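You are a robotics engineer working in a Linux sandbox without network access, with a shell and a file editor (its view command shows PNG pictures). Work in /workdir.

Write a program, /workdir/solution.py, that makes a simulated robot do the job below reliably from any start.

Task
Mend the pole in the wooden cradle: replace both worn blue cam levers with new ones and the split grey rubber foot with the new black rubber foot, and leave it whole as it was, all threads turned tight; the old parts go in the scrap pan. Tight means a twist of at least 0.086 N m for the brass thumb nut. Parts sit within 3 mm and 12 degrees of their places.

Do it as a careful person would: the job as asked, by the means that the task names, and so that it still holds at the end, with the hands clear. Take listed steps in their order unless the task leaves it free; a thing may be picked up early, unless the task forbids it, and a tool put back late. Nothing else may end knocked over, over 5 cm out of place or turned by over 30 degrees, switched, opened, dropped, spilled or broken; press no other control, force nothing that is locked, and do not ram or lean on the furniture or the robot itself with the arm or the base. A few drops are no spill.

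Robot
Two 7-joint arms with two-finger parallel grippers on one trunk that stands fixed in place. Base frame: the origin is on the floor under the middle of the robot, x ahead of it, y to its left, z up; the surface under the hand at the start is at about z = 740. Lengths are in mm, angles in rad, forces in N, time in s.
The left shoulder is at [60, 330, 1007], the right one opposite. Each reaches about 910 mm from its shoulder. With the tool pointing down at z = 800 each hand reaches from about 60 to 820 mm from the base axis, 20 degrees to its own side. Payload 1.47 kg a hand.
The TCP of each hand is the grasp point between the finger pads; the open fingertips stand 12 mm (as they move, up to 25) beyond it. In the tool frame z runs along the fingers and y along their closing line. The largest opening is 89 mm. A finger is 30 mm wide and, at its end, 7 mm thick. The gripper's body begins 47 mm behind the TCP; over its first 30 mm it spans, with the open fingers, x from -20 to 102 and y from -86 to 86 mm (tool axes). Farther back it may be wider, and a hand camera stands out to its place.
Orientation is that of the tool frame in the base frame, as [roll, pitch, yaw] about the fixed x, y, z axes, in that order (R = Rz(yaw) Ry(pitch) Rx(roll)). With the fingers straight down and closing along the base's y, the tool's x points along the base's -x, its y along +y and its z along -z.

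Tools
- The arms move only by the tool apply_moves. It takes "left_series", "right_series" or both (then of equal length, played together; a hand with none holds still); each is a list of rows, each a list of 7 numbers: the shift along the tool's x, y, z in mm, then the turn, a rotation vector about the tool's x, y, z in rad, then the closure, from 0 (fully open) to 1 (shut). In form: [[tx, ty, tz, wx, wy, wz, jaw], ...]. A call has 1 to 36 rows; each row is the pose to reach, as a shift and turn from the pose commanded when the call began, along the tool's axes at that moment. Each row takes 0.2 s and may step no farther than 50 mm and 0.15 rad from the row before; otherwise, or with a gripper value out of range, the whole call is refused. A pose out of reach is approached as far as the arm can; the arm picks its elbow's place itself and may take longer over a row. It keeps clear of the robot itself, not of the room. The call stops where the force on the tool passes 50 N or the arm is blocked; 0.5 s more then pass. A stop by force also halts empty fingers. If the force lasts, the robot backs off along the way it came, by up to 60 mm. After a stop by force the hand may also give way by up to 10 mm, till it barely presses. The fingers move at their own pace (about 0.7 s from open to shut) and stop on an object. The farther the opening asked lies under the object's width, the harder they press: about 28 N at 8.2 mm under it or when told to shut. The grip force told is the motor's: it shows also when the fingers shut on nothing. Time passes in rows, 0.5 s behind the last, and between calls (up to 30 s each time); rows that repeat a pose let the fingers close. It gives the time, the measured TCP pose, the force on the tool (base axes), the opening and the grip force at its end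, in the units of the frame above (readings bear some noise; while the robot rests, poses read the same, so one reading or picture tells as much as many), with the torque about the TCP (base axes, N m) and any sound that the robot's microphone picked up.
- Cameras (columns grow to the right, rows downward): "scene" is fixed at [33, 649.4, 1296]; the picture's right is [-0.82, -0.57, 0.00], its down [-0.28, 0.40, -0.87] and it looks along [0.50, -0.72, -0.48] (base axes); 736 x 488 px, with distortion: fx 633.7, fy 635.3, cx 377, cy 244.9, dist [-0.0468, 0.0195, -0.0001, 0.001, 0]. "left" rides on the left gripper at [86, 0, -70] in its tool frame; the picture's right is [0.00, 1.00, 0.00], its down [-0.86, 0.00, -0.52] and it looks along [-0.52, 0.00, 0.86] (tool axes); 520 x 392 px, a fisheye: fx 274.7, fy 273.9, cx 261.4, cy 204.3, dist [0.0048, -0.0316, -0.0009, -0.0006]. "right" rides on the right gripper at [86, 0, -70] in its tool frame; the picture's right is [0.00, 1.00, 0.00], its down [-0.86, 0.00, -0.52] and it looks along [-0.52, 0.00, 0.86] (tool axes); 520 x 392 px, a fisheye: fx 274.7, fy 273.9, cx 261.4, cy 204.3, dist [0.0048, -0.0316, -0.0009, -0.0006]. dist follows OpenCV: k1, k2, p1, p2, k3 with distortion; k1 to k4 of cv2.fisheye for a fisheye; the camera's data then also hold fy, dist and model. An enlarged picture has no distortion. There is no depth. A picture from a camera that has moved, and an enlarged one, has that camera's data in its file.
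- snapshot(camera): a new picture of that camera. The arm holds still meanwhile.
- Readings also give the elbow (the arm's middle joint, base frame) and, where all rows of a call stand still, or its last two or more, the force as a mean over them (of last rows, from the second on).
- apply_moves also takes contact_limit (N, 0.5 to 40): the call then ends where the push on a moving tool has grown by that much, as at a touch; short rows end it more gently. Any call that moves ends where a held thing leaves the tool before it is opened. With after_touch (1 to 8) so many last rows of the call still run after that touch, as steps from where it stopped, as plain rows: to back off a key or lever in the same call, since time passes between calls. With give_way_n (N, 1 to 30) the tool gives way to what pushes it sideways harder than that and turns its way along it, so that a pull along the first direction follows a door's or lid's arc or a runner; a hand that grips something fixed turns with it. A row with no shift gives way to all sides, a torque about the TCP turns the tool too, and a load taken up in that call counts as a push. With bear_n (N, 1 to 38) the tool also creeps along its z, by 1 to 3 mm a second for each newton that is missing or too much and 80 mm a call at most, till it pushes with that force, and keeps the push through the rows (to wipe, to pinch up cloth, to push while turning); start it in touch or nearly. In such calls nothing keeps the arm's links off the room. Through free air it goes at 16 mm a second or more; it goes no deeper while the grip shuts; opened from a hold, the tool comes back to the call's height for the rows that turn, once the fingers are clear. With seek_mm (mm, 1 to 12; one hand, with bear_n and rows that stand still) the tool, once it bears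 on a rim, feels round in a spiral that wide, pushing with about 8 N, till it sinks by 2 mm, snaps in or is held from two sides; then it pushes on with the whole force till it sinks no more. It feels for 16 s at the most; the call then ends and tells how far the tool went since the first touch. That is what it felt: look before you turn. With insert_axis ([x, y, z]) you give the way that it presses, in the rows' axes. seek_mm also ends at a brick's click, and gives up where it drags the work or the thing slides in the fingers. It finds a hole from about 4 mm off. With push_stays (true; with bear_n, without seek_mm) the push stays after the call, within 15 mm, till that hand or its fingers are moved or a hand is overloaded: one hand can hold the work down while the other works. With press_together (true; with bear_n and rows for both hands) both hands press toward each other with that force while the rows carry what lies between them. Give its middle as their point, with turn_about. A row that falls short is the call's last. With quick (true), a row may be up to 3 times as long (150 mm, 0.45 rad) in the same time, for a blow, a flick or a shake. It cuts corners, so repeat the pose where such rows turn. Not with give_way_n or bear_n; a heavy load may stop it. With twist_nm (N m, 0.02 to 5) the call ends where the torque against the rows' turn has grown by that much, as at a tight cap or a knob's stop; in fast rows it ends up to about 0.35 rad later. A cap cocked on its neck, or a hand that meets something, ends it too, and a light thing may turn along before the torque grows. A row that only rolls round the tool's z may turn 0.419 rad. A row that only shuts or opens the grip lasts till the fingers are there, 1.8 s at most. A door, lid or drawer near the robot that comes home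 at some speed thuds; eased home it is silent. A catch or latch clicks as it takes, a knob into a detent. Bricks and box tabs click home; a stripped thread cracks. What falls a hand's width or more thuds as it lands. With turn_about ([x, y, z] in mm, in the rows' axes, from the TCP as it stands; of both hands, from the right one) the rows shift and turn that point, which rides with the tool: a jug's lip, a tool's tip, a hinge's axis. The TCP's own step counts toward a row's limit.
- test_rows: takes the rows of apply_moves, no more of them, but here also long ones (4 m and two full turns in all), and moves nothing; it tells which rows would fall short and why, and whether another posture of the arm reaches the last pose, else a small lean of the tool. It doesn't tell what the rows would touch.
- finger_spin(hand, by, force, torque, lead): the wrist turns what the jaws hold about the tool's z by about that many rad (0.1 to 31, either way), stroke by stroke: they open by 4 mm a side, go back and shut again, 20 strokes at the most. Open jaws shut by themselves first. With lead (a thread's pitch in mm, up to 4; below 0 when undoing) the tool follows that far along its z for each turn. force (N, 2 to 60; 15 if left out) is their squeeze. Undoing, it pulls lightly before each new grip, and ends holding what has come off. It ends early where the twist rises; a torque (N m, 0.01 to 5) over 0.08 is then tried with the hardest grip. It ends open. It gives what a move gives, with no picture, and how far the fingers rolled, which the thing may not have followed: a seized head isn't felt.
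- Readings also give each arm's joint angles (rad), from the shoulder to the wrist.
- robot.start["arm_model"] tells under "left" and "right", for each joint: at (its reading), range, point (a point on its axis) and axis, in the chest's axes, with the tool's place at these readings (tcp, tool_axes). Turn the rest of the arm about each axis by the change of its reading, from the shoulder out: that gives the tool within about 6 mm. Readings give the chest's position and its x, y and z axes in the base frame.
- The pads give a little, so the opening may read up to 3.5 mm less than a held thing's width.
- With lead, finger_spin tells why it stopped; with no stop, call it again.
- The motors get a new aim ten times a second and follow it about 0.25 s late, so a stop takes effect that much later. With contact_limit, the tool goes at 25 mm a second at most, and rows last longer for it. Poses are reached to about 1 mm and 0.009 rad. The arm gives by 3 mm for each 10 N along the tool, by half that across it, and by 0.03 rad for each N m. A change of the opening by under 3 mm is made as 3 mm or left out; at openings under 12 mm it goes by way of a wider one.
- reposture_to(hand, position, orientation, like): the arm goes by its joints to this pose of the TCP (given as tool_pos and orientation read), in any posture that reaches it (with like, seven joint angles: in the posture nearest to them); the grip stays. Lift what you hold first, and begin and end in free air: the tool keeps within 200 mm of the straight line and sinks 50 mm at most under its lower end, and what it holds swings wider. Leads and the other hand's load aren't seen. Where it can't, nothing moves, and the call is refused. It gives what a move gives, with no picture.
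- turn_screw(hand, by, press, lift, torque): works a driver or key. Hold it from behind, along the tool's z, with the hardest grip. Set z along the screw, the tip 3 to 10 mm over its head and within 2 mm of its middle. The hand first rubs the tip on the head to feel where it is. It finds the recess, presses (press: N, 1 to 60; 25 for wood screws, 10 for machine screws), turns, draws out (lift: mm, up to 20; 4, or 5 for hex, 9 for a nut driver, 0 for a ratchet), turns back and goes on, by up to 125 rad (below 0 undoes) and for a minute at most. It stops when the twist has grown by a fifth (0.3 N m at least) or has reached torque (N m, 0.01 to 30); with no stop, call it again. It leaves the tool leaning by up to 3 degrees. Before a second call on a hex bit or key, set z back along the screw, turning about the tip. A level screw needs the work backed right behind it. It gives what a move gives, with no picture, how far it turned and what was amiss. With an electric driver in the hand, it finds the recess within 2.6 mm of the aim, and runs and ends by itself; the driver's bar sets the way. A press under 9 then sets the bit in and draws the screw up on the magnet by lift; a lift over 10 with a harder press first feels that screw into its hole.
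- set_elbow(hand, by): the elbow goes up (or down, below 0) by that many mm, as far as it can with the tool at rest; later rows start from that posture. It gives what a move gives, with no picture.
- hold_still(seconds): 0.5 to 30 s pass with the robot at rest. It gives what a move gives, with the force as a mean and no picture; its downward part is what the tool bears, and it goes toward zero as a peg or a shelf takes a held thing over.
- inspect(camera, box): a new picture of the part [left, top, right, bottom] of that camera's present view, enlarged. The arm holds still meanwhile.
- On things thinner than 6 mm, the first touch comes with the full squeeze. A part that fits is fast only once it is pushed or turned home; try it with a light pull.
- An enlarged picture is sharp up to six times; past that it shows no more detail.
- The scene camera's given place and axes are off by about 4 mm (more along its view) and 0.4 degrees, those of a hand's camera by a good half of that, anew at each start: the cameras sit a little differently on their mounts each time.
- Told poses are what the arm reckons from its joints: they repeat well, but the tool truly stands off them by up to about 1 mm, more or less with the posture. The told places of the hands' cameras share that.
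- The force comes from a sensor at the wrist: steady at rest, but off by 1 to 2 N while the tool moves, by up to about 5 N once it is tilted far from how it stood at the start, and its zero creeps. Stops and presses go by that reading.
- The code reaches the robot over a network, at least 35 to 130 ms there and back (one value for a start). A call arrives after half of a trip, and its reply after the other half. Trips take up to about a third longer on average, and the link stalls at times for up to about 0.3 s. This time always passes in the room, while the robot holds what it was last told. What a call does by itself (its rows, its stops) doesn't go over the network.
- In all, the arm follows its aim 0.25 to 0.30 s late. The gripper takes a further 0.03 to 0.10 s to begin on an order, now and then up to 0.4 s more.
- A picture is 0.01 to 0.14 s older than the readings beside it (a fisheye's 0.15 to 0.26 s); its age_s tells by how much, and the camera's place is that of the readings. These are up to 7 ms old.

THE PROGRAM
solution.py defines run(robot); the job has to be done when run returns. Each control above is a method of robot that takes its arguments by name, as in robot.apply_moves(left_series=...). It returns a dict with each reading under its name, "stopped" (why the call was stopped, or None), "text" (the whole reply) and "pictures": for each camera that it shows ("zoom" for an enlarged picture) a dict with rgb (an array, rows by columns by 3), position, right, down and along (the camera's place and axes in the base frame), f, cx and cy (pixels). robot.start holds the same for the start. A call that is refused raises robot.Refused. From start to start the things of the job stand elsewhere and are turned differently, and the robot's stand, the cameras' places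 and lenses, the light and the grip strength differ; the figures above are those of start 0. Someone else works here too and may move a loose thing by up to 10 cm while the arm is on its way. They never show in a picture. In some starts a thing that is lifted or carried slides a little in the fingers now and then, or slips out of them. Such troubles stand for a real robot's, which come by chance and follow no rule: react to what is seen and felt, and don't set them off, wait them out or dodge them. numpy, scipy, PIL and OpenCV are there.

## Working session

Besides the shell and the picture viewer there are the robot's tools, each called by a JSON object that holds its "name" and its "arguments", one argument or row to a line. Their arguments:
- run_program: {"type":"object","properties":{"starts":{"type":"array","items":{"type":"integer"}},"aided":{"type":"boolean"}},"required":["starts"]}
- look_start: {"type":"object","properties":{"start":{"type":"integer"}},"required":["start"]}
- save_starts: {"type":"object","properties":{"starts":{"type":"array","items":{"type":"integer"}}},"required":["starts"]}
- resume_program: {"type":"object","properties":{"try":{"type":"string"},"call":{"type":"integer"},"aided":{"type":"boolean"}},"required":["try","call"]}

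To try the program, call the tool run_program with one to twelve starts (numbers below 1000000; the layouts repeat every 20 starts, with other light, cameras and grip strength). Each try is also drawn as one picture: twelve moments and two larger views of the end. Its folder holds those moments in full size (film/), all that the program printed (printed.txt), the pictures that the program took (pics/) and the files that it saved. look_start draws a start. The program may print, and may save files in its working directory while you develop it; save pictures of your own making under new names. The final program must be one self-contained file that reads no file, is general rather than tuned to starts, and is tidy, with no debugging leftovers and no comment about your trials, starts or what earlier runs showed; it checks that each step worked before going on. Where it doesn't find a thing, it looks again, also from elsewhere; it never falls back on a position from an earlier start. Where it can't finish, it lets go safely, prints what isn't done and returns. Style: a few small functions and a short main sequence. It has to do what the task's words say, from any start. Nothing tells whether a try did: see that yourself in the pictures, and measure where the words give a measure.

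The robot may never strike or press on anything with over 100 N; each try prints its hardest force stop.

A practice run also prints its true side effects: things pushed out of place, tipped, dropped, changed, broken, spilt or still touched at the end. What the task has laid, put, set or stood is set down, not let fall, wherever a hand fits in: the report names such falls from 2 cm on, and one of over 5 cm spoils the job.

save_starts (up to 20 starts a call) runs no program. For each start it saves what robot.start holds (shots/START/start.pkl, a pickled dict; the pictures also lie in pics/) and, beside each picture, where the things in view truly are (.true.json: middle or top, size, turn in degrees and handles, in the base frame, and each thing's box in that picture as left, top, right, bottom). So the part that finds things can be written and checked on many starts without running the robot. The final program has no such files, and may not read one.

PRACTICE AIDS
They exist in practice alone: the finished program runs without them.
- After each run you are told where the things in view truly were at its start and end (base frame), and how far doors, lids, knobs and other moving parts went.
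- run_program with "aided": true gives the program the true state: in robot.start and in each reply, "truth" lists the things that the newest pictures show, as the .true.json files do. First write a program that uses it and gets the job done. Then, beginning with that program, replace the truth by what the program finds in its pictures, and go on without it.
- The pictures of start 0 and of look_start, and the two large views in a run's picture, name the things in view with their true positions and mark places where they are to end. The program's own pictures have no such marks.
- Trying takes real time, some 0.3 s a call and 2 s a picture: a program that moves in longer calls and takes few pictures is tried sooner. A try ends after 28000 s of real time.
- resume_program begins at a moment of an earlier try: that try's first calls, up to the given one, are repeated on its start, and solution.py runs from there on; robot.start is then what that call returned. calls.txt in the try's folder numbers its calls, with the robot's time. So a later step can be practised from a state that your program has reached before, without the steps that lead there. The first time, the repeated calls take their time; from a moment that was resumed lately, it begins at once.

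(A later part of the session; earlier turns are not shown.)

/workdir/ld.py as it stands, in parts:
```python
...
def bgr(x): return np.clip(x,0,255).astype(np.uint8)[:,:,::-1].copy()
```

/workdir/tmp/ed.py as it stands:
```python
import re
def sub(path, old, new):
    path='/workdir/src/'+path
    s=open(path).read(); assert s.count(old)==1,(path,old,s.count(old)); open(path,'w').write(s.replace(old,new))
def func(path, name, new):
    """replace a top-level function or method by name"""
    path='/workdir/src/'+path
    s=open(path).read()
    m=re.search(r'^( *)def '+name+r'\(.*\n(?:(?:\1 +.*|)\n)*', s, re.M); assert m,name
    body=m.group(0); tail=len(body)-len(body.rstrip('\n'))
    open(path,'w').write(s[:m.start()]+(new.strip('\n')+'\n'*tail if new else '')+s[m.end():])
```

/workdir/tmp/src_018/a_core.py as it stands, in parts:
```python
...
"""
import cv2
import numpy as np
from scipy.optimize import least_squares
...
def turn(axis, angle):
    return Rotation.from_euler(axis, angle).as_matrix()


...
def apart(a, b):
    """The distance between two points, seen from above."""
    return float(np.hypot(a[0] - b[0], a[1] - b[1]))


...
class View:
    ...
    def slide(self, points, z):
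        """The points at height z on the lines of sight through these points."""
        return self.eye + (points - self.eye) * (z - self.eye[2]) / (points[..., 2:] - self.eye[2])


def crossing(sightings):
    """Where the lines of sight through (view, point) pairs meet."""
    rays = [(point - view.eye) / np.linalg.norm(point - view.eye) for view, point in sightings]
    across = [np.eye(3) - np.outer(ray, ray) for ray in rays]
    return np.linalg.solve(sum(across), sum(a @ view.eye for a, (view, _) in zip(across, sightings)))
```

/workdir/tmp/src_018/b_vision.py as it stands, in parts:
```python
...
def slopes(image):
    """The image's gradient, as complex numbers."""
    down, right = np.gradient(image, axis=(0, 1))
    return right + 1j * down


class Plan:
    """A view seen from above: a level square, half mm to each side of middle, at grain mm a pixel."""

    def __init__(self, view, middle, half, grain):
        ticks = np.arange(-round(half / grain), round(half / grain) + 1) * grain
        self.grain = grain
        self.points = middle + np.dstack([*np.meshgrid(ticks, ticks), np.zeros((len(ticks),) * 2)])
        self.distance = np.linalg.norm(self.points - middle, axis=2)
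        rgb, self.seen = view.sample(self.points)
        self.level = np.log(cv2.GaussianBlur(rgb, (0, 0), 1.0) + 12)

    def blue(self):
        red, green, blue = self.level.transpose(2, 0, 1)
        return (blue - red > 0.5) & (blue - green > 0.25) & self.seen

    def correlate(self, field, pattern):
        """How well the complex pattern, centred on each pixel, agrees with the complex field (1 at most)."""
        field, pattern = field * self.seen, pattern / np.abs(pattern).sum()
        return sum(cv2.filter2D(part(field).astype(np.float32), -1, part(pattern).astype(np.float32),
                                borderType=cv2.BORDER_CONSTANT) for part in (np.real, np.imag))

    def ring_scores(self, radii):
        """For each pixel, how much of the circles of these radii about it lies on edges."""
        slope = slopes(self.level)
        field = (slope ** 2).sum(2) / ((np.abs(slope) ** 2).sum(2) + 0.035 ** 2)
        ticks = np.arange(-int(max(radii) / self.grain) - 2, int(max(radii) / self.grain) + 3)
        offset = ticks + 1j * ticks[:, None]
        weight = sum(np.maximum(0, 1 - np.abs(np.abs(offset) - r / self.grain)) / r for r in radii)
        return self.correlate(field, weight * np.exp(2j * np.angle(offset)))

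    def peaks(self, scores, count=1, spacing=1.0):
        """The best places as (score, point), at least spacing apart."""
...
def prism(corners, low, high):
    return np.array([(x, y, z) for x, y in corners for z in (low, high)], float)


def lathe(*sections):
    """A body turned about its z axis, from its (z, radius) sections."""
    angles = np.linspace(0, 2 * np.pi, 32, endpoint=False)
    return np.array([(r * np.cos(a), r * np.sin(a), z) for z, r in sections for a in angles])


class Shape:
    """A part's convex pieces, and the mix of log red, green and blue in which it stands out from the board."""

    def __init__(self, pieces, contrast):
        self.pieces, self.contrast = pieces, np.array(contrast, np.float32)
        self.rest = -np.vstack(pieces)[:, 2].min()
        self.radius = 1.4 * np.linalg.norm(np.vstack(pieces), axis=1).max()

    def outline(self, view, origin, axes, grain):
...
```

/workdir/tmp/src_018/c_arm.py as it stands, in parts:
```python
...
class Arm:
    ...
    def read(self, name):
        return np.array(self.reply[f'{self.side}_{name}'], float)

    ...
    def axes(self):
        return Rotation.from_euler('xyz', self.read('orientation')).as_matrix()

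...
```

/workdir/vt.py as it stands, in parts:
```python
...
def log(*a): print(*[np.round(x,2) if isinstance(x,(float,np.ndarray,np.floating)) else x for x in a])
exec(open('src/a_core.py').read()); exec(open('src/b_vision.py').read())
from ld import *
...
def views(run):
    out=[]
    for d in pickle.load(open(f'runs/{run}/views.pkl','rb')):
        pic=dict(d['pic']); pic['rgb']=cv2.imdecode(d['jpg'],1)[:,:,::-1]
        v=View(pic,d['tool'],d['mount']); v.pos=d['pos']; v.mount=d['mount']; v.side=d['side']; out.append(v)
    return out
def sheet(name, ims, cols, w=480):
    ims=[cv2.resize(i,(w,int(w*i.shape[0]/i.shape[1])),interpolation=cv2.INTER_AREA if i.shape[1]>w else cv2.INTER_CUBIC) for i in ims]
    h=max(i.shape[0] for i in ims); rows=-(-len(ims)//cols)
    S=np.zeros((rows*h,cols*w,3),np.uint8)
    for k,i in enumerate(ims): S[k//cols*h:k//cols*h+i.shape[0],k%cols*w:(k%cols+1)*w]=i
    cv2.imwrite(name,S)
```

View /workdir/tmp/a.png

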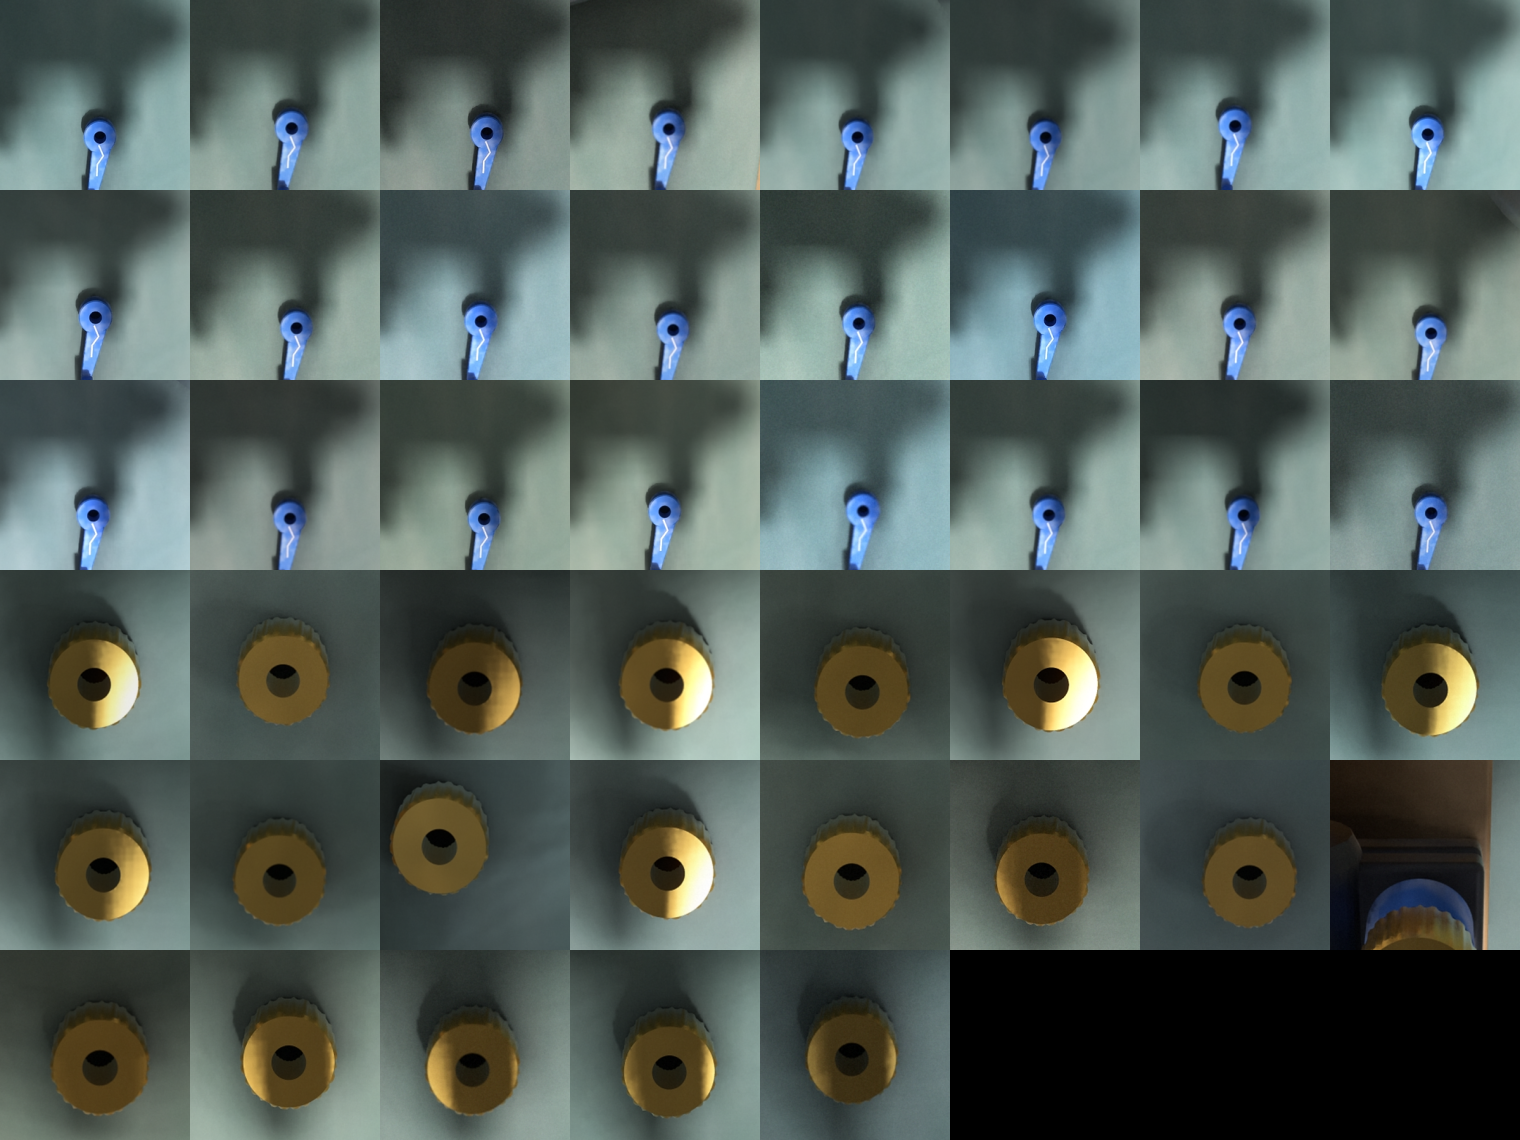

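```bash
cd /workdir; python3 - <<'E'
exec(open('tmp/ed.py').read())
s=open('src/b_vision.py').read()
head=s[:s.index('class Shape:')]
head=head.replace('''    def correlate(self, field, pattern):
        """How well the complex pattern, centred on each pixel, agrees with the complex field (1 at most)."""
        field, pattern = field * self.seen, pattern / np.abs(pattern).sum()
        return sum(cv2.filter2D(part(field).astype(np.float32), -1, part(pattern).astype(np.float32),
                                borderType=cv2.BORDER_CONSTANT) for part in (np.real, np.imag))

    def ring_scores(self, radii):
        """For each pixel, how much of the circles of these radii about it lies on edges."""
        slope = slopes(self.level)
        field = (slope ** 2).sum(2) / ((np.abs(slope) ** 2).sum(2) + 0.035 ** 2)
        ticks = np.arange(-int(max(radii) / self.grain) - 2, int(max(radii) / self.grain) + 3)
        offset = ticks + 1j * ticks[:, None]
        weight = sum(np.maximum(0, 1 - np.abs(np.abs(offset) - r / self.grain)) / r for r in radii)
        return self.correlate(field, weight * np.exp(2j * np.angle(offset)))
''','''    def edge_scores(self, normals):
        """For each pixel, how much of a line pattern about it lies on edges. normals weigh and orient the lines."""
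        pattern = np.abs(normals) * np.exp(2j * np.angle(normals)) / np.abs(normals).sum()
        return sweep(self.edges.real, pattern.real) + sweep(self.edges.imag, pattern.imag)

    def ring_scores(self, radii):
        ticks = np.arange(-int(max(radii) / self.grain) - 2, int(max(radii) / self.grain) + 3)
        offset = ticks + 1j * ticks[:, None]
        weight = sum(np.maximum(0, 1 - np.abs(np.abs(offset) - r / self.grain)) / r for r in radii)
        return self.edge_scores(weight * np.exp(1j * np.angle(offset)))
''').replace('''        self.level = np.log(cv2.GaussianBlur(rgb, (0, 0), 1.0) + 12)
''','''        self.level = np.log(cv2.GaussianBlur(rgb, (0, 0), 1.0) + 12)
        slope = slopes(self.level)
        self.edges = (slope ** 2).sum(2) / ((np.abs(slope) ** 2).sum(2) + 0.035 ** 2) * self.seen
''').replace('''class Plan:''','''def sweep(image, kernel):
    return cv2.filter2D(image.astype(np.float32), -1, kernel.astype(np.float32), borderType=cv2.BORDER_REPLICATE)


class Plan:''')
tail='''class Rest(NamedTuple):
    """A way in which a part can lie and is then gripped, in the frame of the gripping hand's yaw."""
    tilt: np.ndarray
    grip: tuple                 # from the part's origin to between the fingertips
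    width: float
    round: bool = False         # any yaw will do


class Fit(NamedTuple):
    score: float
    origin: np.ndarray
    yaw: float
    rest: Rest


class Kind:
    """A kind of part: its convex pieces, its rests (the one for fitting first) and a tint that sets it off."""

    def __init__(self, name, pieces, rests, tint):
        self.name, self.pieces, self.rests, self.tint = name, pieces, rests, tint
        self.radius = np.linalg.norm(np.vstack(pieces), axis=1).max()

    def lies(self):
        """All the ways in which it may lie, as (yaw, rest)."""
        return [(yaw, rest) for rest in self.rests for yaw in ([0.0] if rest.round else np.arange(0, 6.2, 0.131))]

    def silhouette(self, view, origin, axes, grain):
        """As it shows in a plan about its origin."""
        flats = [(view.slide(origin + piece @ axes.T, origin[2]) - origin)[:, :2] / grain for piece in self.pieces]
        half = int(np.abs(np.vstack(flats)).max() + 6 / grain)
        mask = np.zeros((8 * half + 4,) * 2, np.uint8)
        for flat in flats:
            cv2.fillConvexPoly(mask, cv2.convexHull(np.int32(4 * (flat + half) + 2)), 255)
        mask = cv2.resize(mask, None, fx=0.25, fy=0.25, interpolation=cv2.INTER_AREA)
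        return cv2.GaussianBlur(mask.astype(np.float32) / 255, (0, 0), 0.7)

    def fits(self, view, guess, lies, within, grain, count=1):
        """For each lie its best fits near guess, scored by the edges on its outline and the tint inside it."""
        plan = Plan(view, guess, within + self.radius + 12, grain)
        tint, found = self.tint(*plan.level.transpose(2, 0, 1)), []
        for yaw, rest in lies:
            inside = self.silhouette(view, guess, turn('z', yaw) @ rest.tilt, grain)
            around = cv2.GaussianBlur(inside, (0, 0), 2.5 / grain) * (inside < 0.05)
            contrast = sweep(tint, inside / inside.sum() - around / around.sum())
            scores = plan.edge_scores(slopes(inside)) * np.tanh(contrast.clip(0)) - (plan.distance > within)
            found += [Fit(score, point, yaw, rest) for score, point in plan.peaks(scores, count, self.radius)]
        return found

    def locate(self, views, guess, lies, within, grain):
        """The fit near guess that agrees best with views from different sides."""
        best = max(zip(*(self.fits(view, guess, lies, within, grain) for view in views)),
                   key=lambda fits: sum(fit.score for fit in fits))
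        return best[0]._replace(score=np.mean([fit.score for fit in best]),
                                origin=crossing([(view, fit.origin) for view, fit in zip(views, best)]))


LEVER = [lathe((-4.5, 7.8), (4.5, 7.8)), prism([(-4.9, 5.8), (4.1, 6.8), (6.9, 30), (2.1, 30)], -4, 4),
         prism([(1.8, 29.9), (7, 29.9), (7, 44.2), (1.8, 44.2)], -4.5, 13.5)]
LEVER_RESTS = [Rest(turn('z', -np.pi / 2), (37, -4.35, 6.1), 5.5),
               Rest(turn('x', -0.215) @ turn('y', -np.pi / 2), (-9.5, 18, -7), 52),
               Rest(turn('z', np.pi) @ turn('y', np.pi / 2), (-9.5, -18, -7), 52),
               Rest(turn('x', 0.234) @ turn('y', np.pi), (-6, 18, -3), 52)]
FOOT = [lathe((18, 9.1), (-7, 10.7)), lathe((-7, 10.7), (-12, 11.9), (-15, 11.8), (-18, 9.6))]
FOOT_RESTS = [Rest(turn('y', -np.pi / 2), (5, 0, -6.7), 17), Rest(np.eye(3), (-4, 0, -12), 17, True)]
NUT_RESTS = [Rest(np.eye(3), (0, 0, -1.7), 15.5, True), Rest(turn('y', -np.pi / 2), (-8, 0, -6.5), 15.5)]

NUT = Kind('nut', [lathe((-6, 7.7), (6, 7.7))], NUT_RESTS, lambda r, g, b: 5 * (g - b))
OLD_LEVER = Kind('old lever', LEVER, LEVER_RESTS, lambda r, g, b: 5 * (b - np.maximum(r, g)))
NEW_LEVER = Kind('new lever', LEVER, LEVER_RESTS, lambda r, g, b: 4 * np.minimum(r, b))
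OLD_FOOT = Kind('old foot', FOOT, FOOT_RESTS, lambda r, g, b: -8 * np.abs(r - g))
NEW_FOOT = Kind('new foot', FOOT, FOOT_RESTS, lambda r, g, b: -3 * g)
'''
open('src/b_vision.py','w').write(head+tail)
sub('a_core.py','import cv2\n','from contextlib import suppress\nfrom typing import NamedTuple\n\nimport cv2\n')
E
cat > tmp/v3.py <<'E'
exec(open('vt.py').read())
import re, os, time
runs=sorted(r for r in os.listdir('runs') if r[:3] in('017','018'))
K={k.name:k for k in (NUT,OLD_LEVER,NEW_LEVER,OLD_FOOT,NEW_FOOT)}
res={}
for r in runs[::int(sys.argv[1])]:
    L=open(f'runs/{r}/log.txt').read(); V=views(r); seen=set()
    for m in re.finditer(r'v(\d+) close (nut|old lever|new lever|new foot) (\S+) \[(.*?)\] (\S+)',L):
        if m.group(2) in seen or float(m.group(3))<0.5: continue
        seen.add(m.group(2))
        v=V[int(m.group(1))]; o=np.array(m.group(4).split(),float)
        row=[]
        for k in K.values():
            f=k.fits(v,o,k.lies(),12,0.8)
            if k.name==m.group(2):
                own=[max(x.score for x in f if x.rest is rs) for rs in k.rests]
                b=max(f,key=lambda x:x.score); off=apart(b.origin,o)
            row.append(max(x.score for x in f))
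        res.setdefault(m.group(2),[]).append(row+own+[off])
print(list(K))
for k,v in res.items():
    v=np.array(v); print(k,len(v)); print(' min',v.min(0)); print(' med',np.median(v,0)); print(' max',v.max(0))
E
time python3 tmp/v3.py 1
```

```text
['nut', 'old lever', 'new lever', 'old foot', 'new foot']
old lever 24
 min [0.03 0.59 0.16 0.01 0.17 0.59 0.23 0.22 0.44 0.8 ]
 med [0.04 0.65 0.21 0.02 0.22 0.65 0.27 0.27 0.52 0.8 ]
 max [0.06 0.68 0.26 0.03 0.27 0.68 0.3  0.31 0.56 1.6 ]
new lever 22
 min [0.   0.31 0.63 0.13 0.03 0.63 0.25 0.22 0.4  0.8 ]
 med [0.01 0.36 0.76 0.2  0.06 0.76 0.31 0.29 0.54 1.13]
 max [0.01 0.47 0.89 0.27 0.14 0.89 0.41 0.43 0.68 1.6 ]
nut 21
 min [0.51 0.03 0.01 0.   0.07 0.51 0.42 0.  ]
 med [0.68 0.04 0.09 0.03 0.31 0.68 0.58 0.8 ]
 max [0.84 0.08 0.27 0.14 0.42 0.84 0.7  0.8 ]
new foot 18
 min [0.08 0.17 0.14 0.58 0.88 0.88 0.46 0.  ]
 med [0.09 0.18 0.15 0.65 0.89 0.89 0.47 0.8 ]
 max [0.11 0.19 0.16 0.7  0.91 0.91 0.49 0.8 ]
real	5m2.676s
user	5m1.945s
sys	0m0.503s
```

```bash
cd /workdir; cat > tmp/v4.py <<'E'
exec(open('vt.py').read())
import re, os
ims=[]
for r in ('017_start41','017_start54','018_start97'):
    L=open(f'runs/{r}/log.txt').read(); V=views(r)
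    ps=[int(x) for x in re.findall(r'v(\d+) pan ',L)]
    ims+=[bgr(V[ps[0]].picture['rgb']),bgr(V[ps[-1]].picture['rgb'])]
    m=re.search(r'v(\d+) close old lever (\S+) \[(.*?)\] (\S+)',L)
    v=V[int(m.group(1))]; o=np.array(m.group(3).split(),float); y=float(m.group(4))
    f=max(OLD_LEVER.fits(v,o,[(y+a,LEVER_RESTS[0]) for a in np.linspace(-.1,.1,11)],3,0.3),key=lambda f:f.score); print(f[:3],o,y)
    p=Plan(v,f.origin,50,0.2); im=bgr(np.exp(p.level)-12)
    s=OLD_LEVER.silhouette(v,f.origin,turn('z',f.yaw)@f.rest.tilt,0.2); h=s.shape[0]//2
    cs,_=cv2.findContours((s>.5).astype(np.uint8),cv2.RETR_EXTERNAL,cv2.CHAIN_APPROX_NONE)
    cv2.drawContours(im,cs,-1,(0,0,255),1,offset=(250-h,250-h)); ims.append(im[150:,100:400].copy())
sheet('tmp/a.png',ims,3,480)
E
python3 tmp/v4.py
```

```text
(0.68782639503479, array([566.2,  23.7, 758.7]), np.float64(1.59)) [567.1  24.  758.7] 1.61
(0.6682990193367004, array([ 506.5, -177.1,  758.6]), np.float64(1.59)) [ 507.1 -176.8  758.6] 1.59
(0.6994764804840088, array([465.5, -24.7, 758.4]), np.float64(1.57)) [466.4 -24.4 758.4] 1.59
```

View /workdir/tmp/a.png

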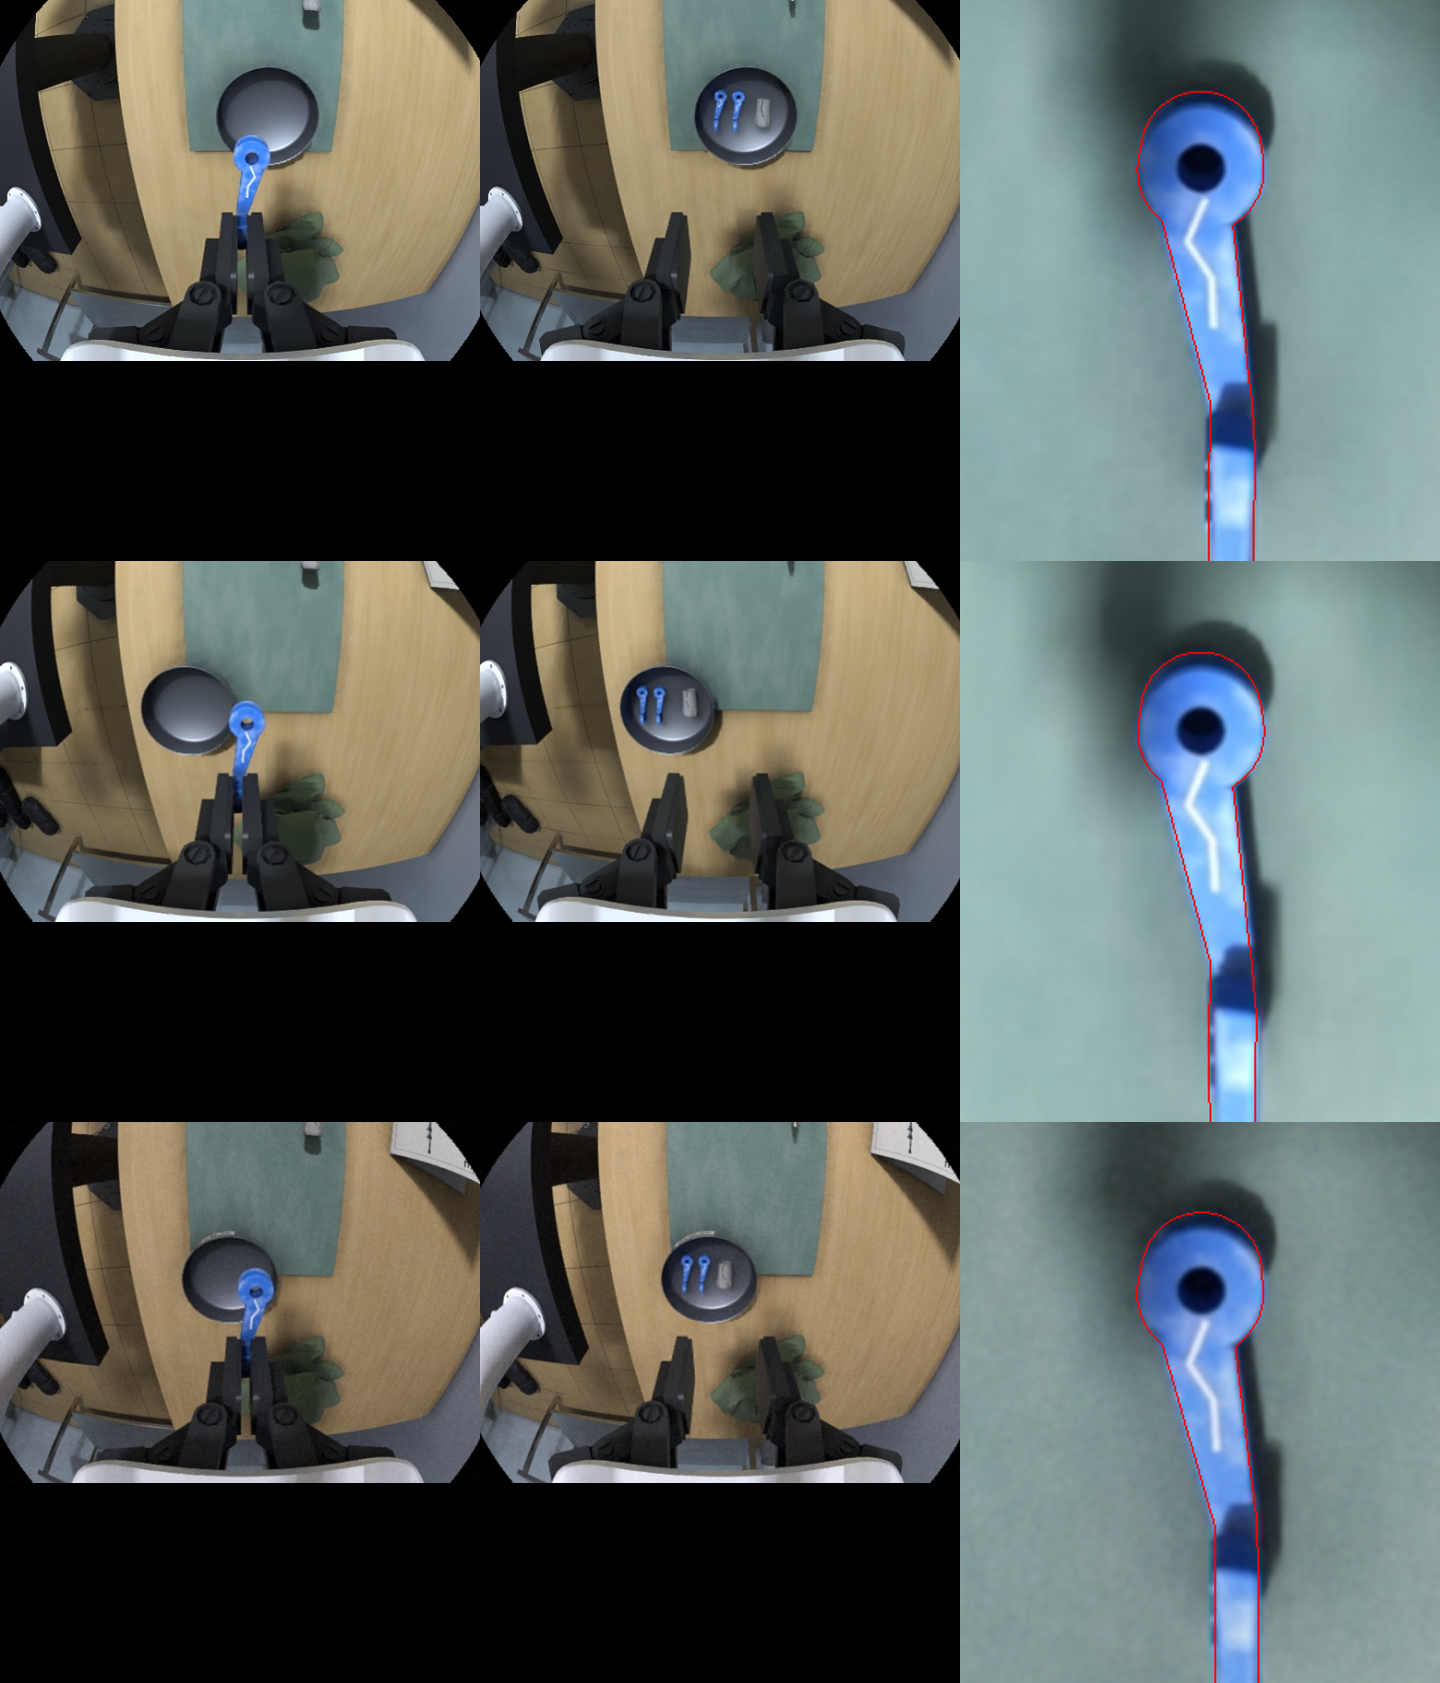

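```bash
cd /workdir; for r in runs/017_* runs/018_*; do echo -n "${r:5} "; grep -E " foot (\[|seen)" $r/log.txt | cut -d' ' -f3- | tr '\n' ' ' | cut -c1-150; grep -A4 "take new foot" $r/log.txt | tail -1 | grep -o "op [0-9.]*" | tr '\n' ' '; echo; done; echo; for r in runs/017_* runs/018_*; do awk '/measured/{m=$NF; if(t){printf "%s(%s) ", m, p; t=0}; q=p; p=m} /tighten True/{t=1; p=q}' $r/log.txt; done; echo; grep -h "strain" runs/018_start88/log.txt | cut -c1-110
```

```text
017_start41 take new foot [559.8 109.8 765.7] [559.8 104.8 784.2] 4.71 foot [1.7 1.5 0.0] snap foot seen 0.80 [663.5 15.3 786.2] [659.6 15.6 786.2] 
op 16.3 
017_start42 take new foot [506.9 10.9 765.4] [507.0 5.9 783.9] 4.73 foot [0.5 1.6 -0.4] snap foot seen 0.81 [606.2 -81.9 785.9] [608.3 -83.1 785.9] 
op 16.8 
017_start43 take new foot [457.8 -90.3 766.2] [457.8 -95.3 784.7] 4.71 foot [0.9 0.9 -0.0] snap foot seen 0.79 [558.1 -185.7 786.7] [556.6 -184.2 786.7] 
op 16.5 
017_start45 take new foot [457.1 60.3 765.7] [457.1 55.3 784.2] 4.71 foot [0.1 2.7 0.0] snap foot seen 0.75 [556.6 -32.4 786.2] [556.9 -34.5 786.2] 
op 17.2 
017_start46 take new foot [357.1 10.7 765.6] [357.1 5.7 784.1] 4.71 foot [1.1 2.7 -0.3] snap foot seen 0.78 [457.4 -82.4 786.1] [455.9 -83.9 786.1] 
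op 17.3 
017_start48 
017_start53 take new foot [407.3 8.9 766.0] [407.4 3.9 784.5] 4.73 foot [-0.2 2.3 -0.1] snap foot seen 0.76 [507.4 -83.3 786.5] [508.6 -85.4 786.5] 
op 17.6 
017_start54 take new foot [507.7 -91.4 765.6] [507.7 -96.4 784.1] 4.71 foot [0.1 0.8 -0.1] snap foot seen 0.78 [606.7 -183.5 786.1] [607.9 -185.3 786.1] 
op 16.3 
017_start55 take new foot [457.6 -90.6 765.4] [457.6 -95.6 783.9] 4.71 foot [0.1 0.8 -0.1] snap foot seen 0.78 [556.5 -183.2 785.9] [558.0 -184.1 785.9] 
op 17.2 
017_start56 take new foot [408.7 -89.2 765.7] [408.8 -94.2 784.2] 4.73 foot [-0.0 1.5 -0.4] snap foot seen 0.81 [509.0 -183.0 786.2] [509.6 -183.0 786.2] 
op 16.6 
017_start57 take new foot [458.1 60.6 765.8] [458.1 55.6 784.3] 4.71 EVENT missed new foot [0.3 -0.3 0.1] [0.0] take new foot [447.2 -22.1 765.8] [447.1 -27.1 784
op 16.9 
017_start58 take new foot [409.8 -40.1 765.7] [409.8 -45.1 784.2] 4.71 foot [-0.0 0.6 0.1] snap foot seen 0.79 [510.2 -134.6 786.2] [509.3 -133.4 786.2] 
op 17.6 
018_start60 take new foot [408.1 -89.9 765.6] [408.1 -94.9 784.1] 4.71 foot [0.6 1.2 -0.3] snap foot seen 0.78 [507.6 -183.7 786.1] [507.6 -184.3 786.1] 
op 17.6 
018_start61 
018_start64 take new foot [459.3 10.7 765.7] [459.3 5.7 784.2] 4.71 foot [-0.7 0.9 0.6] snap foot seen 0.79 [558.9 -83.2 786.2] [558.6 -83.2 786.2] 
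op 16.8 
018_start67 
018_start69 take new foot [359.1 -41.7 765.8] [359.1 -46.7 784.3] 4.71 foot [0.3 0.9 0.7] snap foot seen 0.81 [457.9 -134.1 786.3] [457.9 -135.9 786.3] 
op 16.5 
018_start70 
018_start71 take new foot [359.1 59.0 765.6] [359.1 54.0 784.1] 4.71 foot [-0.9 0.1 1.3] snap foot seen 0.79 [458.1 -33.5 786.1] [458.1 -34.7 786.1] 
op 17.7 
018_start72 take new foot [508.3 -40.3 765.9] [508.3 -45.3 784.4] 4.71 foot [-0.3 0.9 0.6] snap foot seen 0.78 [607.0 -132.9 786.4] [608.2 -134.7 786.4] 
op 16.5 
018_start79 
018_start82 
018_start88 take new foot [507.9 58.6 764.9] [507.9 53.6 783.4] 4.71 foot [-1.2 1.0 1.4] snap foot seen 0.76 [607.6 -34.5 785.4] [608.5 -35.1 785.4] 
op 17.3 
018_start97 take new foot [458.8 60.7 765.4] [458.8 55.7 783.9] 4.71 foot [-0.7 1.3 0.9] snap foot seen 0.81 [559.1 -31.9 785.9] [558.2 -33.1 785.9] 
op 17.8 

-0.2](1.0]) -0.1](0.9]) one(0.9]) 0.6](0.9]) 0.7](1.0]) -0.5](0.7]) 0.1](0.7]) 0.1](0.9]) 0.3](1.0]) 0.0](0.6]) 0.0](1.0]) 1.1](1.2]) -0.4](1.1]) -0.4](0.7]) -0.1](0.9]) -0.2](0.8]) 0.1](1.1]) 0.3](1.1]) 0.1](0.8]) 0.4](0.6]) 0.2](0.9]) 0.0](0.8]) -0.0](0.8]) 0.2](0.5]) -0.0](0.6]) -0.0](0.7]) 0.0](0.9]) 0.2](0.5]) 0.2](0.8]) 0.2](0.5]) 0.0](0.7]) 0.3](0.8]) -0.0](0.4]) one(0.5]) -0.2](0.5]) 1.2](0.7]) 3.1](3.9]) 2.8](3.4]) 0.1](0.7]) 0.1](0.7]) 
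1114.4 v82 strain [-0.8 2.9 0.1] [3.0 0.2 -0.2] 0.90 
1115.4 v82 strain [-0.2 5.0 0.0] [3.0 0.2 -0.2] 2.30 
1116.5 v82 strain [2.2 9.0 0.1] [3.0 0.2 -0.2] 2.60 
1118.7 v82 strain [-0.9 10.9 0.0] [4.1 -8.6 -0.1] 2.70 
1119.9 v82 strain [-0.2 0.2 0.1] [4.1 -8.6 -0.1] 15.10 pop
1122.0 v82 strain [0.0 -0.2 0.1] [-0.8 0.8 0.5] 18.20 pop
1123.1 v82 strain [-0.3 0.0 -0.2] [-0.8 0.8 0.5] 21.00 pop
1124.1 v82 strain [-0.2 -0.1 0.0] [-0.8 0.8 0.5] 24.30 pop
1125.2 v82 strain [-0.3 0.0 0.0] [-0.8 0.8 0.5] 27.10 pop
1126.3 v82 strain [-0.1 -0.1 -0.1] [-0.8 0.8 0.5] 29.60 pop
1127.4 v82 strain [-0.4 0.2 -0.4] [-0.8 0.8 0.5] 32.90 pop
1128.4 v82 strain [-0.5 0.1 -0.2] [-0.8 0.8 0.5] 36.30 pop
1191.9 v87 strain [-0.3 -0.5 0.0] [2.7 0.5 -0.3] 2.50 
1192.9 v87 strain [-0.6 -2.6 0.4] [2.7 0.5 -0.3] 3.40 
1194.0 v87 strain [-0.6 -4.9 0.4] [2.7 0.5 -0.3] 5.10 
1195.0 v87 strain [-3.5 -8.6 2.3] [2.7 0.5 -0.3] 5.20 
1196.1 v87 strain [-2.2 -12.4 1.5] [2.7 0.5 -0.3] 5.40 
1198.2 v87 strain [-1.2 -14.0 0.4] [-2.2 10.3 2.4] 5.50 
1199.3 v87 strain [-3.8 -18.0 1.8] [-2.2 10.3 2.4] 5.50 
1200.4 v87 strain [-2.6 -20.9 2.0] [-2.2 10.3 2.4] 5.70 
1202.5 v87 strain [-2.6 -23.6 1.6] [-1.0 16.3 3.2] 5.90 
1203.6 v87 strain [-3.5 -27.5 2.8] [-1.0 16.3 3.2] 7.00 snap
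```

```bash
cd /workdir; for r in 018_start88 018_start82; do echo $r; grep -E "measured|board|mount|over stud|tighten True|on stud" runs/$r/log.txt | grep -v '~' | cut -c1-125 | awk 'NR>2'; done | head -70; cat runs/018_start88/printed.txt | cut -c1-400
```

```text
018_start88
  18.6 v4 mount [1.7 -1.0 1.0] [-0.2 1.3 0.6] [586.3 95.3 806.0 585.7 170.3 806.0] rms 0.53 1.06
  35.8 v5 board 753.40 750.00
  35.8 v5 mount [1.7 -1.0 -2.3] [-0.2 1.1 0.6] [586.3 95.3 809.4 585.7 170.3 809.4] rms 0.55 1.12
  48.8 v7 mount [-1.6 1.2 2.4] [-1.1 -0.7 -0.3] [586.6 94.0 809.4 586.7 169.0 809.4] rms 0.12 0.20
  51.9 v8 mount [-1.9 1.3 2.2] [0.1 0.7 -0.2] [586.7 93.9 809.4 586.7 168.9 809.4] rms 0.41 0.70
  54.9 v9 mount [-1.8 1.2 2.1] [-0.4 0.9 -0.3] [586.6 93.9 809.4 586.7 168.9 809.4] rms 0.48 0.91
  72.2 v12 measured [587.6 95.6 812.7] [1.2 0.4 3.3]
 172.9 v14 measured [586.6 96.6 817.4] [0.3 1.3 8.0]
 187.5 v16 measured [586.6 97.0 817.4] [0.3 1.8 8.0]
 219.8 v19 measured [587.1 171.9 812.5] [1.4 76.7 3.1]
 321.0 v21 measured [586.3 172.1 817.4] [0.6 76.9 8.0]
 335.3 v23 measured [586.4 172.4 817.3] [0.7 77.1 7.9]
 384.0 v26 on stud 0.90 [1.8 3.5 0.0] -0.07
 435.5 v30 measured [513.2 -29.9 762.0] [-73.4 -123.9 -47.3]
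 500.7 v35 on stud 0.86 [2.5 3.2 0.0] -0.07
 552.3 v39 measured [513.3 -31.7 762.7] [-73.3 -125.7 -46.7]
 603.7 v44 measured [588.2 97.1 810.4] [1.9 1.8 1.0]
 613.8 v47 measured [508.9 261.5 770.8] [-76.1 166.9 -38.6]
 664.1 v48 over stud [36.7 4.7 27.1] miss [-0.2 0.5 19.5] depth 19.54 [0.1 0.0 2.4]
 667.7 v49 on stud 0.73 [2.5 2.5 0.0] -0.04
 674.7 v51 measured [587.7 172.1 810.8] [2.0 76.8 1.4]
 684.8 v54 measured [508.5 362.0 771.1] [-75.7 267.3 -38.3]
 735.7 v55 over stud [37.2 4.9 27.3] miss [-0.1 -0.2 19.7] depth 19.66 [0.6 0.4 2.1]
 739.2 v56 on stud 0.75 [2.5 3.2 0.0] -0.07
 746.9 v58 measured [588.0 96.9 811.0] [1.7 1.7 1.6]
 756.3 v61 measured [514.4 131.0 768.1] [-71.7 36.3 -41.3]
 790.9 v62 over stud [0.2 0.3 17.1] miss [0.0 0.1 5.2] depth 5.25 [-0.7 0.3 2.8]
 796.0 v64 measured [587.6 97.1 817.4] [1.3 1.8 8.0]
 875.2 v66 measured [587.0 97.2 813.3] [0.7 1.9 3.9]
 905.8 v66 tighten True 0.75 [0.0 0.6 0.9 1.0 1.1 1.3 1.4]
 911.1 v68 measured [587.0 97.2 812.5] [0.7 1.9 3.1]
 915.4 v69 on stud 0.46 [0.4 2.5 0.0] -0.16
 922.4 v71 measured [587.0 172.3 810.5] [1.3 77.1 1.1]
 931.7 v74 measured [514.0 194.6 768.6] [-71.6 99.9 -40.8]
 965.9 v75 over stud [0.3 0.4 17.8] miss [-0.2 -0.1 5.6] depth 5.61 [-0.6 0.5 2.5]
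 971.1 v77 measured [587.1 172.2 817.2] [1.4 76.9 7.8]
1050.3 v79 measured [586.8 172.1 812.8] [1.1 76.8 3.4]
1082.9 v79 tighten True 0.77 [0.0 0.6 0.9 0.9 1.1 1.1 1.6 1.5]
1088.2 v81 measured [586.7 172.0 812.2] [1.0 76.8 2.8]
1092.5 v82 on stud 0.60 [1.0 2.1 0.0] -0.16
018_start82
  18.9 v4 mount [0.9 -1.6 0.0] [-0.0 -3.3 0.5] [587.3 45.4 809.8 587.0 120.4 809.8] rms 0.40 0.77
  36.5 v5 board 754.10 753.82
  36.5 v5 mount [0.9 -1.6 -0.3] [-0.0 -3.3 0.5] [587.3 45.4 810.1 587.0 120.4 810.1] rms 0.40 0.77
  49.7 v7 mount [-0.0 -1.6 4.7] [3.8 -2.2 0.3] [585.9 46.4 810.1 586.0 121.4 810.1] rms 0.34 0.49
  52.7 v8 mount [0.3 -2.0 5.0] [0.4 -3.4 0.2] [585.7 46.6 810.1 585.9 121.6 810.1] rms 0.84 1.95
  55.8 v9 mount [0.3 -2.0 4.8] [0.5 -2.3 0.1] [585.7 46.7 810.1 585.9 121.7 810.1] rms 0.84 1.72
  73.0 v12 measured [587.1 45.2 810.1] [-0.2 -0.1 -0.0]
 174.9 v14 measured [587.8 45.1 815.0] [0.6 -0.2 4.9]
 189.6 v16 measured [587.6 45.1 814.9] [0.3 -0.2 4.8]
 222.3 v19 measured [587.4 119.8 810.1] [0.4 74.4 0.0]
 322.9 v21 measured [587.4 119.3 815.0] [0.4 74.0 4.9]
 337.2 v23 measured [588.1 119.7 814.8] [1.1 74.4 4.7]
 386.8 v26 on stud 0.94 [0.0 0.4 0.0] -0.07
 438.9 v30 measured [516.5 -74.6 763.3] [-68.9 -121.5 -46.8]
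 503.4 v35 on stud 0.92 [0.0 0.0 0.0] -0.10
 555.8 v39 measured [517.2 -74.2 763.7] [-68.2 -121.0 -46.4]
 607.5 v44 measured [587.2 44.9 808.3] [-0.1 -0.4 -1.8]
 617.7 v47 measured [508.9 210.5 769.2] [-77.8 165.4 -40.9]
 669.0 v48 over stud [36.9 3.5 26.8] miss [0.4 0.2 18.7] depth 18.66 [-0.2 0.4 2.0]
 672.8 v49 on stud 0.70 [0.0 -0.4 0.0] -0.07
 679.8 v51 measured [587.3 119.6 808.2] [0.2 74.2 -1.9]
 689.9 v54 measured [508.9 310.6 769.5] [-77.5 265.5 -40.6]
 741.1 v55 over stud [37.1 3.4 27.7] miss [-0.1 0.5 19.8] depth 19.81 [0.1 -0.1 0.3]
 744.9 v56 on stud 0.79 [0.4 -0.3 0.0] -0.07
 752.6 v58 measured [587.3 44.7 808.4] [0.0 -0.7 -1.7]
 761.9 v61 measured [519.0 80.8 766.2] [-68.2 35.7 -43.9]
 796.5 v62 over stud [-0.5 -0.8 17.8] miss [0.4 -0.2 5.8] depth 5.81 [-0.5 0.1 2.2]
 801.6 v64 measured [587.8 44.5 815.1] [0.5 -0.9 5.0]
```

```bash
cd /workdir; sed -n 1,50p runs/018_start88/log.txt | cut -c1-150; cat > tmp/v5.py <<'E'
exec(open('vt.py').read())
V=views('018_start88')
for i in (1,2,3,4,11,12,13,14,18,19):
    v=V[i]; p=v.picture
    print(i, v.pos, 'cam in tool', v.tool.T@(np.array(p['position'])-v.pos), 'tilt', v.tool[:2,2]*1000, 'f', round(p['f']), p.get('age_s'), v.mount)
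E
python3 tmp/v5.py
```

```text
   7.6   ~l [615.5 174.6 939.6] e [-0.5 -0.2 -0.4] y 0.40 F [-0.1 0.2 0.1] op 88.9 15  
   7.6 v0 nuts 1.80 [587.2 97.9 810.0] [586.5 171.4 810.0] [588.1 151.9 810.0]
   9.4   ~l [587.9 134.2 860.6] e [-0.0 -0.3 -0.3] y 0.40 F [0.0 0.2 -0.4] op 88.9 5  
   9.4 v1 ring 2.73 score 0.76 share 0.83 off [0.2 -0.1 0.0]
   9.4 v1 ring 2.73 score 0.87 share 0.87 off [0.2 0.7 0.0]
  12.5   ~l [588.2 134.9 861.4] e [0.3 0.4 0.5] y 1.60 F [0.0 0.4 -0.2] op 88.9 11  
  12.5 v2 ring 2.73 score 0.81 share 0.93 off [-2.9 0.4 0.0]
  12.5 v2 ring 2.73 score 0.88 share 0.80 off [-2.8 1.3 0.0]
  12.5 v2 mount [1.4 -1.1 0.2] [-0.7 1.2 0.3] [586.5 95.4 806.9 585.9 170.4 806.9] rms 0.16 0.25
  15.6   ~l [586.3 132.8 861.0] e [0.1 -0.1 0.1] y 2.80 F [-0.3 0.4 0.1] op 88.9 11  
  15.6 v3 ring 2.73 score 0.85 share 0.93 off [-0.4 0.0 0.0]
  15.6 v3 ring 2.73 score 0.85 share 0.79 off [-0.5 -0.0 0.0]
  15.6 v3 mount [1.6 -0.9 0.9] [0.7 1.7 0.5] [586.4 95.3 806.2 585.7 170.3 806.2] rms 0.56 1.20
  18.6   ~l [586.1 133.2 860.8] e [0.1 0.4 -0.1] y 4.00 F [-0.3 0.1 -0.1] op 88.9 11  
  18.6 v4 ring 2.73 score 0.83 share 0.84 off [-0.0 0.2 0.0]
  18.6 v4 ring 2.73 score 0.93 share 0.88 off [0.0 -0.1 0.0]
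  18.6 v4 mount [1.7 -1.0 1.0] [-0.2 1.3 0.6] [586.3 95.3 806.0 585.7 170.3 806.0] rms 0.53 1.06
  23.5   ~l [548.6 137.6 919.4] e [-0.4 -0.2 -0.1] y 1.27 F [0.0 0.2 0.0] op 88.9 20  
  25.9   ~l [535.7 139.2 940.5] e [-0.4 -0.3 0.5] y 0.31 F [0.0 0.2 -0.2] op 88.9 9  
  25.9 v5 spot [521.0 134.7 750.0] [-65.0 40.0 -56.0] 34.76
  29.1   ~l [521.1 134.6 861.0] e [0.1 -0.1 0.1] y 1.57 F [-0.5 0.0 0.0] op 0.0 12  
  33.2   ~l [520.9 135.2 789.1] e [-0.1 0.5 -0.1] y 1.57 F [-0.4 0.1 0.1] op 0.0 17  
  35.8   ~l [520.5 134.9 778.6] e [-0.5 0.1 17.4] y 1.57 F [-0.3 0.1 0.4] op 0.0 19 stopped in row 10 (left hand): the force on the tool changed by as
  35.8 v5 board 753.40 750.00
  35.8 v5 mount [1.7 -1.0 -2.3] [-0.2 1.1 0.6] [586.3 95.3 809.4 585.7 170.3 809.4] rms 0.55 1.12
  37.5   ~l [521.0 134.9 864.3] e [-0.0 0.1 -0.1] y 1.57 F [-0.1 0.2 -0.1] op 0.0 5  
  40.9   ~l [299.7 450.0 1007.5] e [-0.3 0.1 0.5] y 1.57 F [0.0 0.0 -0.2] op 0.0 14  
  45.8   ~r [577.5 126.9 865.2] e [-0.5 1.2 0.8] y -0.40 F [-0.3 0.3 0.5] op 88.9 21  
  45.8 v6 ring 2.73 score 0.68 share 0.80 off [-0.2 -3.2 0.0]
  45.8 v6 ring 2.73 score 0.87 share 0.86 off [0.4 -1.7 0.0]
  48.8   ~r [577.5 125.9 864.8] e [-0.5 0.2 0.4] y -1.60 F [-0.1 -0.1 0.3] op 88.9 11  
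  48.8 v7 ring 2.73 score 0.75 share 0.78 off [-1.0 -1.6 0.0]
  48.8 v7 ring 2.73 score 0.89 share 1.00 off [-0.3 -0.3 0.0]
  48.8 v7 mount [-1.6 1.2 2.4] [-1.1 -0.7 -0.3] [586.6 94.0 809.4 586.7 169.0 809.4] rms 0.12 0.20
  51.9   ~r [578.6 125.3 864.4] e [-0.3 0.6 0.0] y -2.80 F [-0.2 -0.2 0.2] op 88.9 11  
  51.9 v8 ring 2.73 score 0.79 share 0.82 off [0.2 -0.1 0.0]
  51.9 v8 ring 2.73 score 0.94 share 0.92 off [0.2 -0.3 0.0]
  51.9 v8 mount [-1.9 1.3 2.2] [0.1 0.7 -0.2] [586.7 93.9 809.4 586.7 168.9 809.4] rms 0.41 0.70
  54.9   ~r [578.9 125.1 864.9] e [-0.1 0.5 0.5] y -4.00 F [0.0 -0.3 0.4] op 88.9 11  
  54.9 v9 ring 2.73 score 0.83 share 0.78 off [-0.2 0.2 0.0]
  54.9 v9 ring 2.73 score 0.83 share 0.82 off [-0.1 0.1 0.0]
  54.9 v9 mount [-1.8 1.2 2.1] [-0.4 0.9 -0.3] [586.6 93.9 809.4 586.7 168.9 809.4] rms 0.48 0.91
  60.0   ~r [299.7 -450.4 1006.2] e [-0.3 -0.3 -0.8] y -1.57 F [0.0 0.0 0.2] op 88.9 21  
  63.2   ~l [531.3 167.1 944.0] e [0.4 0.1 0.6] y 0.31 F [-0.3 -0.2 0.0] op 0.0 13  
  63.2 v10 spot [515.8 130.2 753.4] [-70.3 35.5 -56.0] 36.36
  63.2 v10 spot [515.8 194.2 753.4] [-69.7 99.5 -56.0] 39.00
  68.3   ~l [586.4 95.0 864.6] e [0.1 -0.3 0.2] y 2.80 F [-0.4 -0.4 -0.1] op 25.9 20  
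  69.5   ~l [586.4 95.0 864.6] e [0.0 -0.2 0.2] y 2.80 F [-0.1 -0.3 -0.2] op 25.9 3  
  69.5 v11 ring 2.73 score 0.88 share 0.88 off [-0.9 0.8 0.0]
  72.2   ~l [585.9 95.1 864.2] e [-0.5 -0.1 -0.2] y 0.30 F [-0.4 -0.1 0.1] op 25.9 9  
1 [587.9 134.2 860.6] cam in tool [ 86.35   0.56 -70.5 ] tilt [ 1.4  -3.31] f 656 0.211 [0. 0. 0. 0. 0. 0.]
2 [588.2 134.9 861.4] cam in tool [ 85.72   0.87 -70.8 ] tilt [-0.59 -0.02] f 662 0.191 [0. 0. 0. 0. 0. 0.]
3 [586.3 132.8 861. ] cam in tool [ 84.92   0.22 -70.43] tilt [2.42 0.82] f 654 0.209 [ 1.43 -1.12  0.25 -0.    0.    0.  ]
4 [586.1 133.2 860.8] cam in tool [ 85.1   -0.56 -70.3 ] tilt [ 0.31 -0.27] f 656 0.223 [ 1.62 -0.87  0.85  0.    0.    0.  ]
11 [586.4  95.  864.6] cam in tool [ 84.88   0.1  -70.57] tilt [-2.42 -0.83] f 1748 0.209 [ 1.74 -0.99 -2.33 -0.    0.    0.  ]
12 [585.9  95.1 864.2] cam in tool [ 86.23   0.29 -70.35] tilt [ 4.29 -0.33] f 1745 0.202 [ 1.74 -0.99 -2.33 -0.    0.    0.  ]
13 [587.2  96.1 834.7] cam in tool [ 85.34   0.07 -70.57] tilt [-3.75 -4.61] f 1518 0.205 [ 1.74 -0.99 -2.33 -0.    0.    0.  ]
14 [587.2  95.5 834.7] cam in tool [ 86.24  -0.07 -70.47] tilt [2.09 0.03] f 1516 0.201 [ 1.74 -0.99 -2.33 -0.    0.    0.  ]
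18 [585.4 170.2 864. ] cam in tool [ 85.04   0.08 -70.47] tilt [-2.42 -0.82] f 1748 0.211 [ 1.74 -0.99 -2.33 -0.    0.    0.  ]
19 [585.8 170.2 864.5] cam in tool [ 86.27   0.2  -70.67] tilt [ 2.39 -0.92] f 1748 0.224 [ 1.74 -0.99 -2.33 -0.    0.    0.  ]
```

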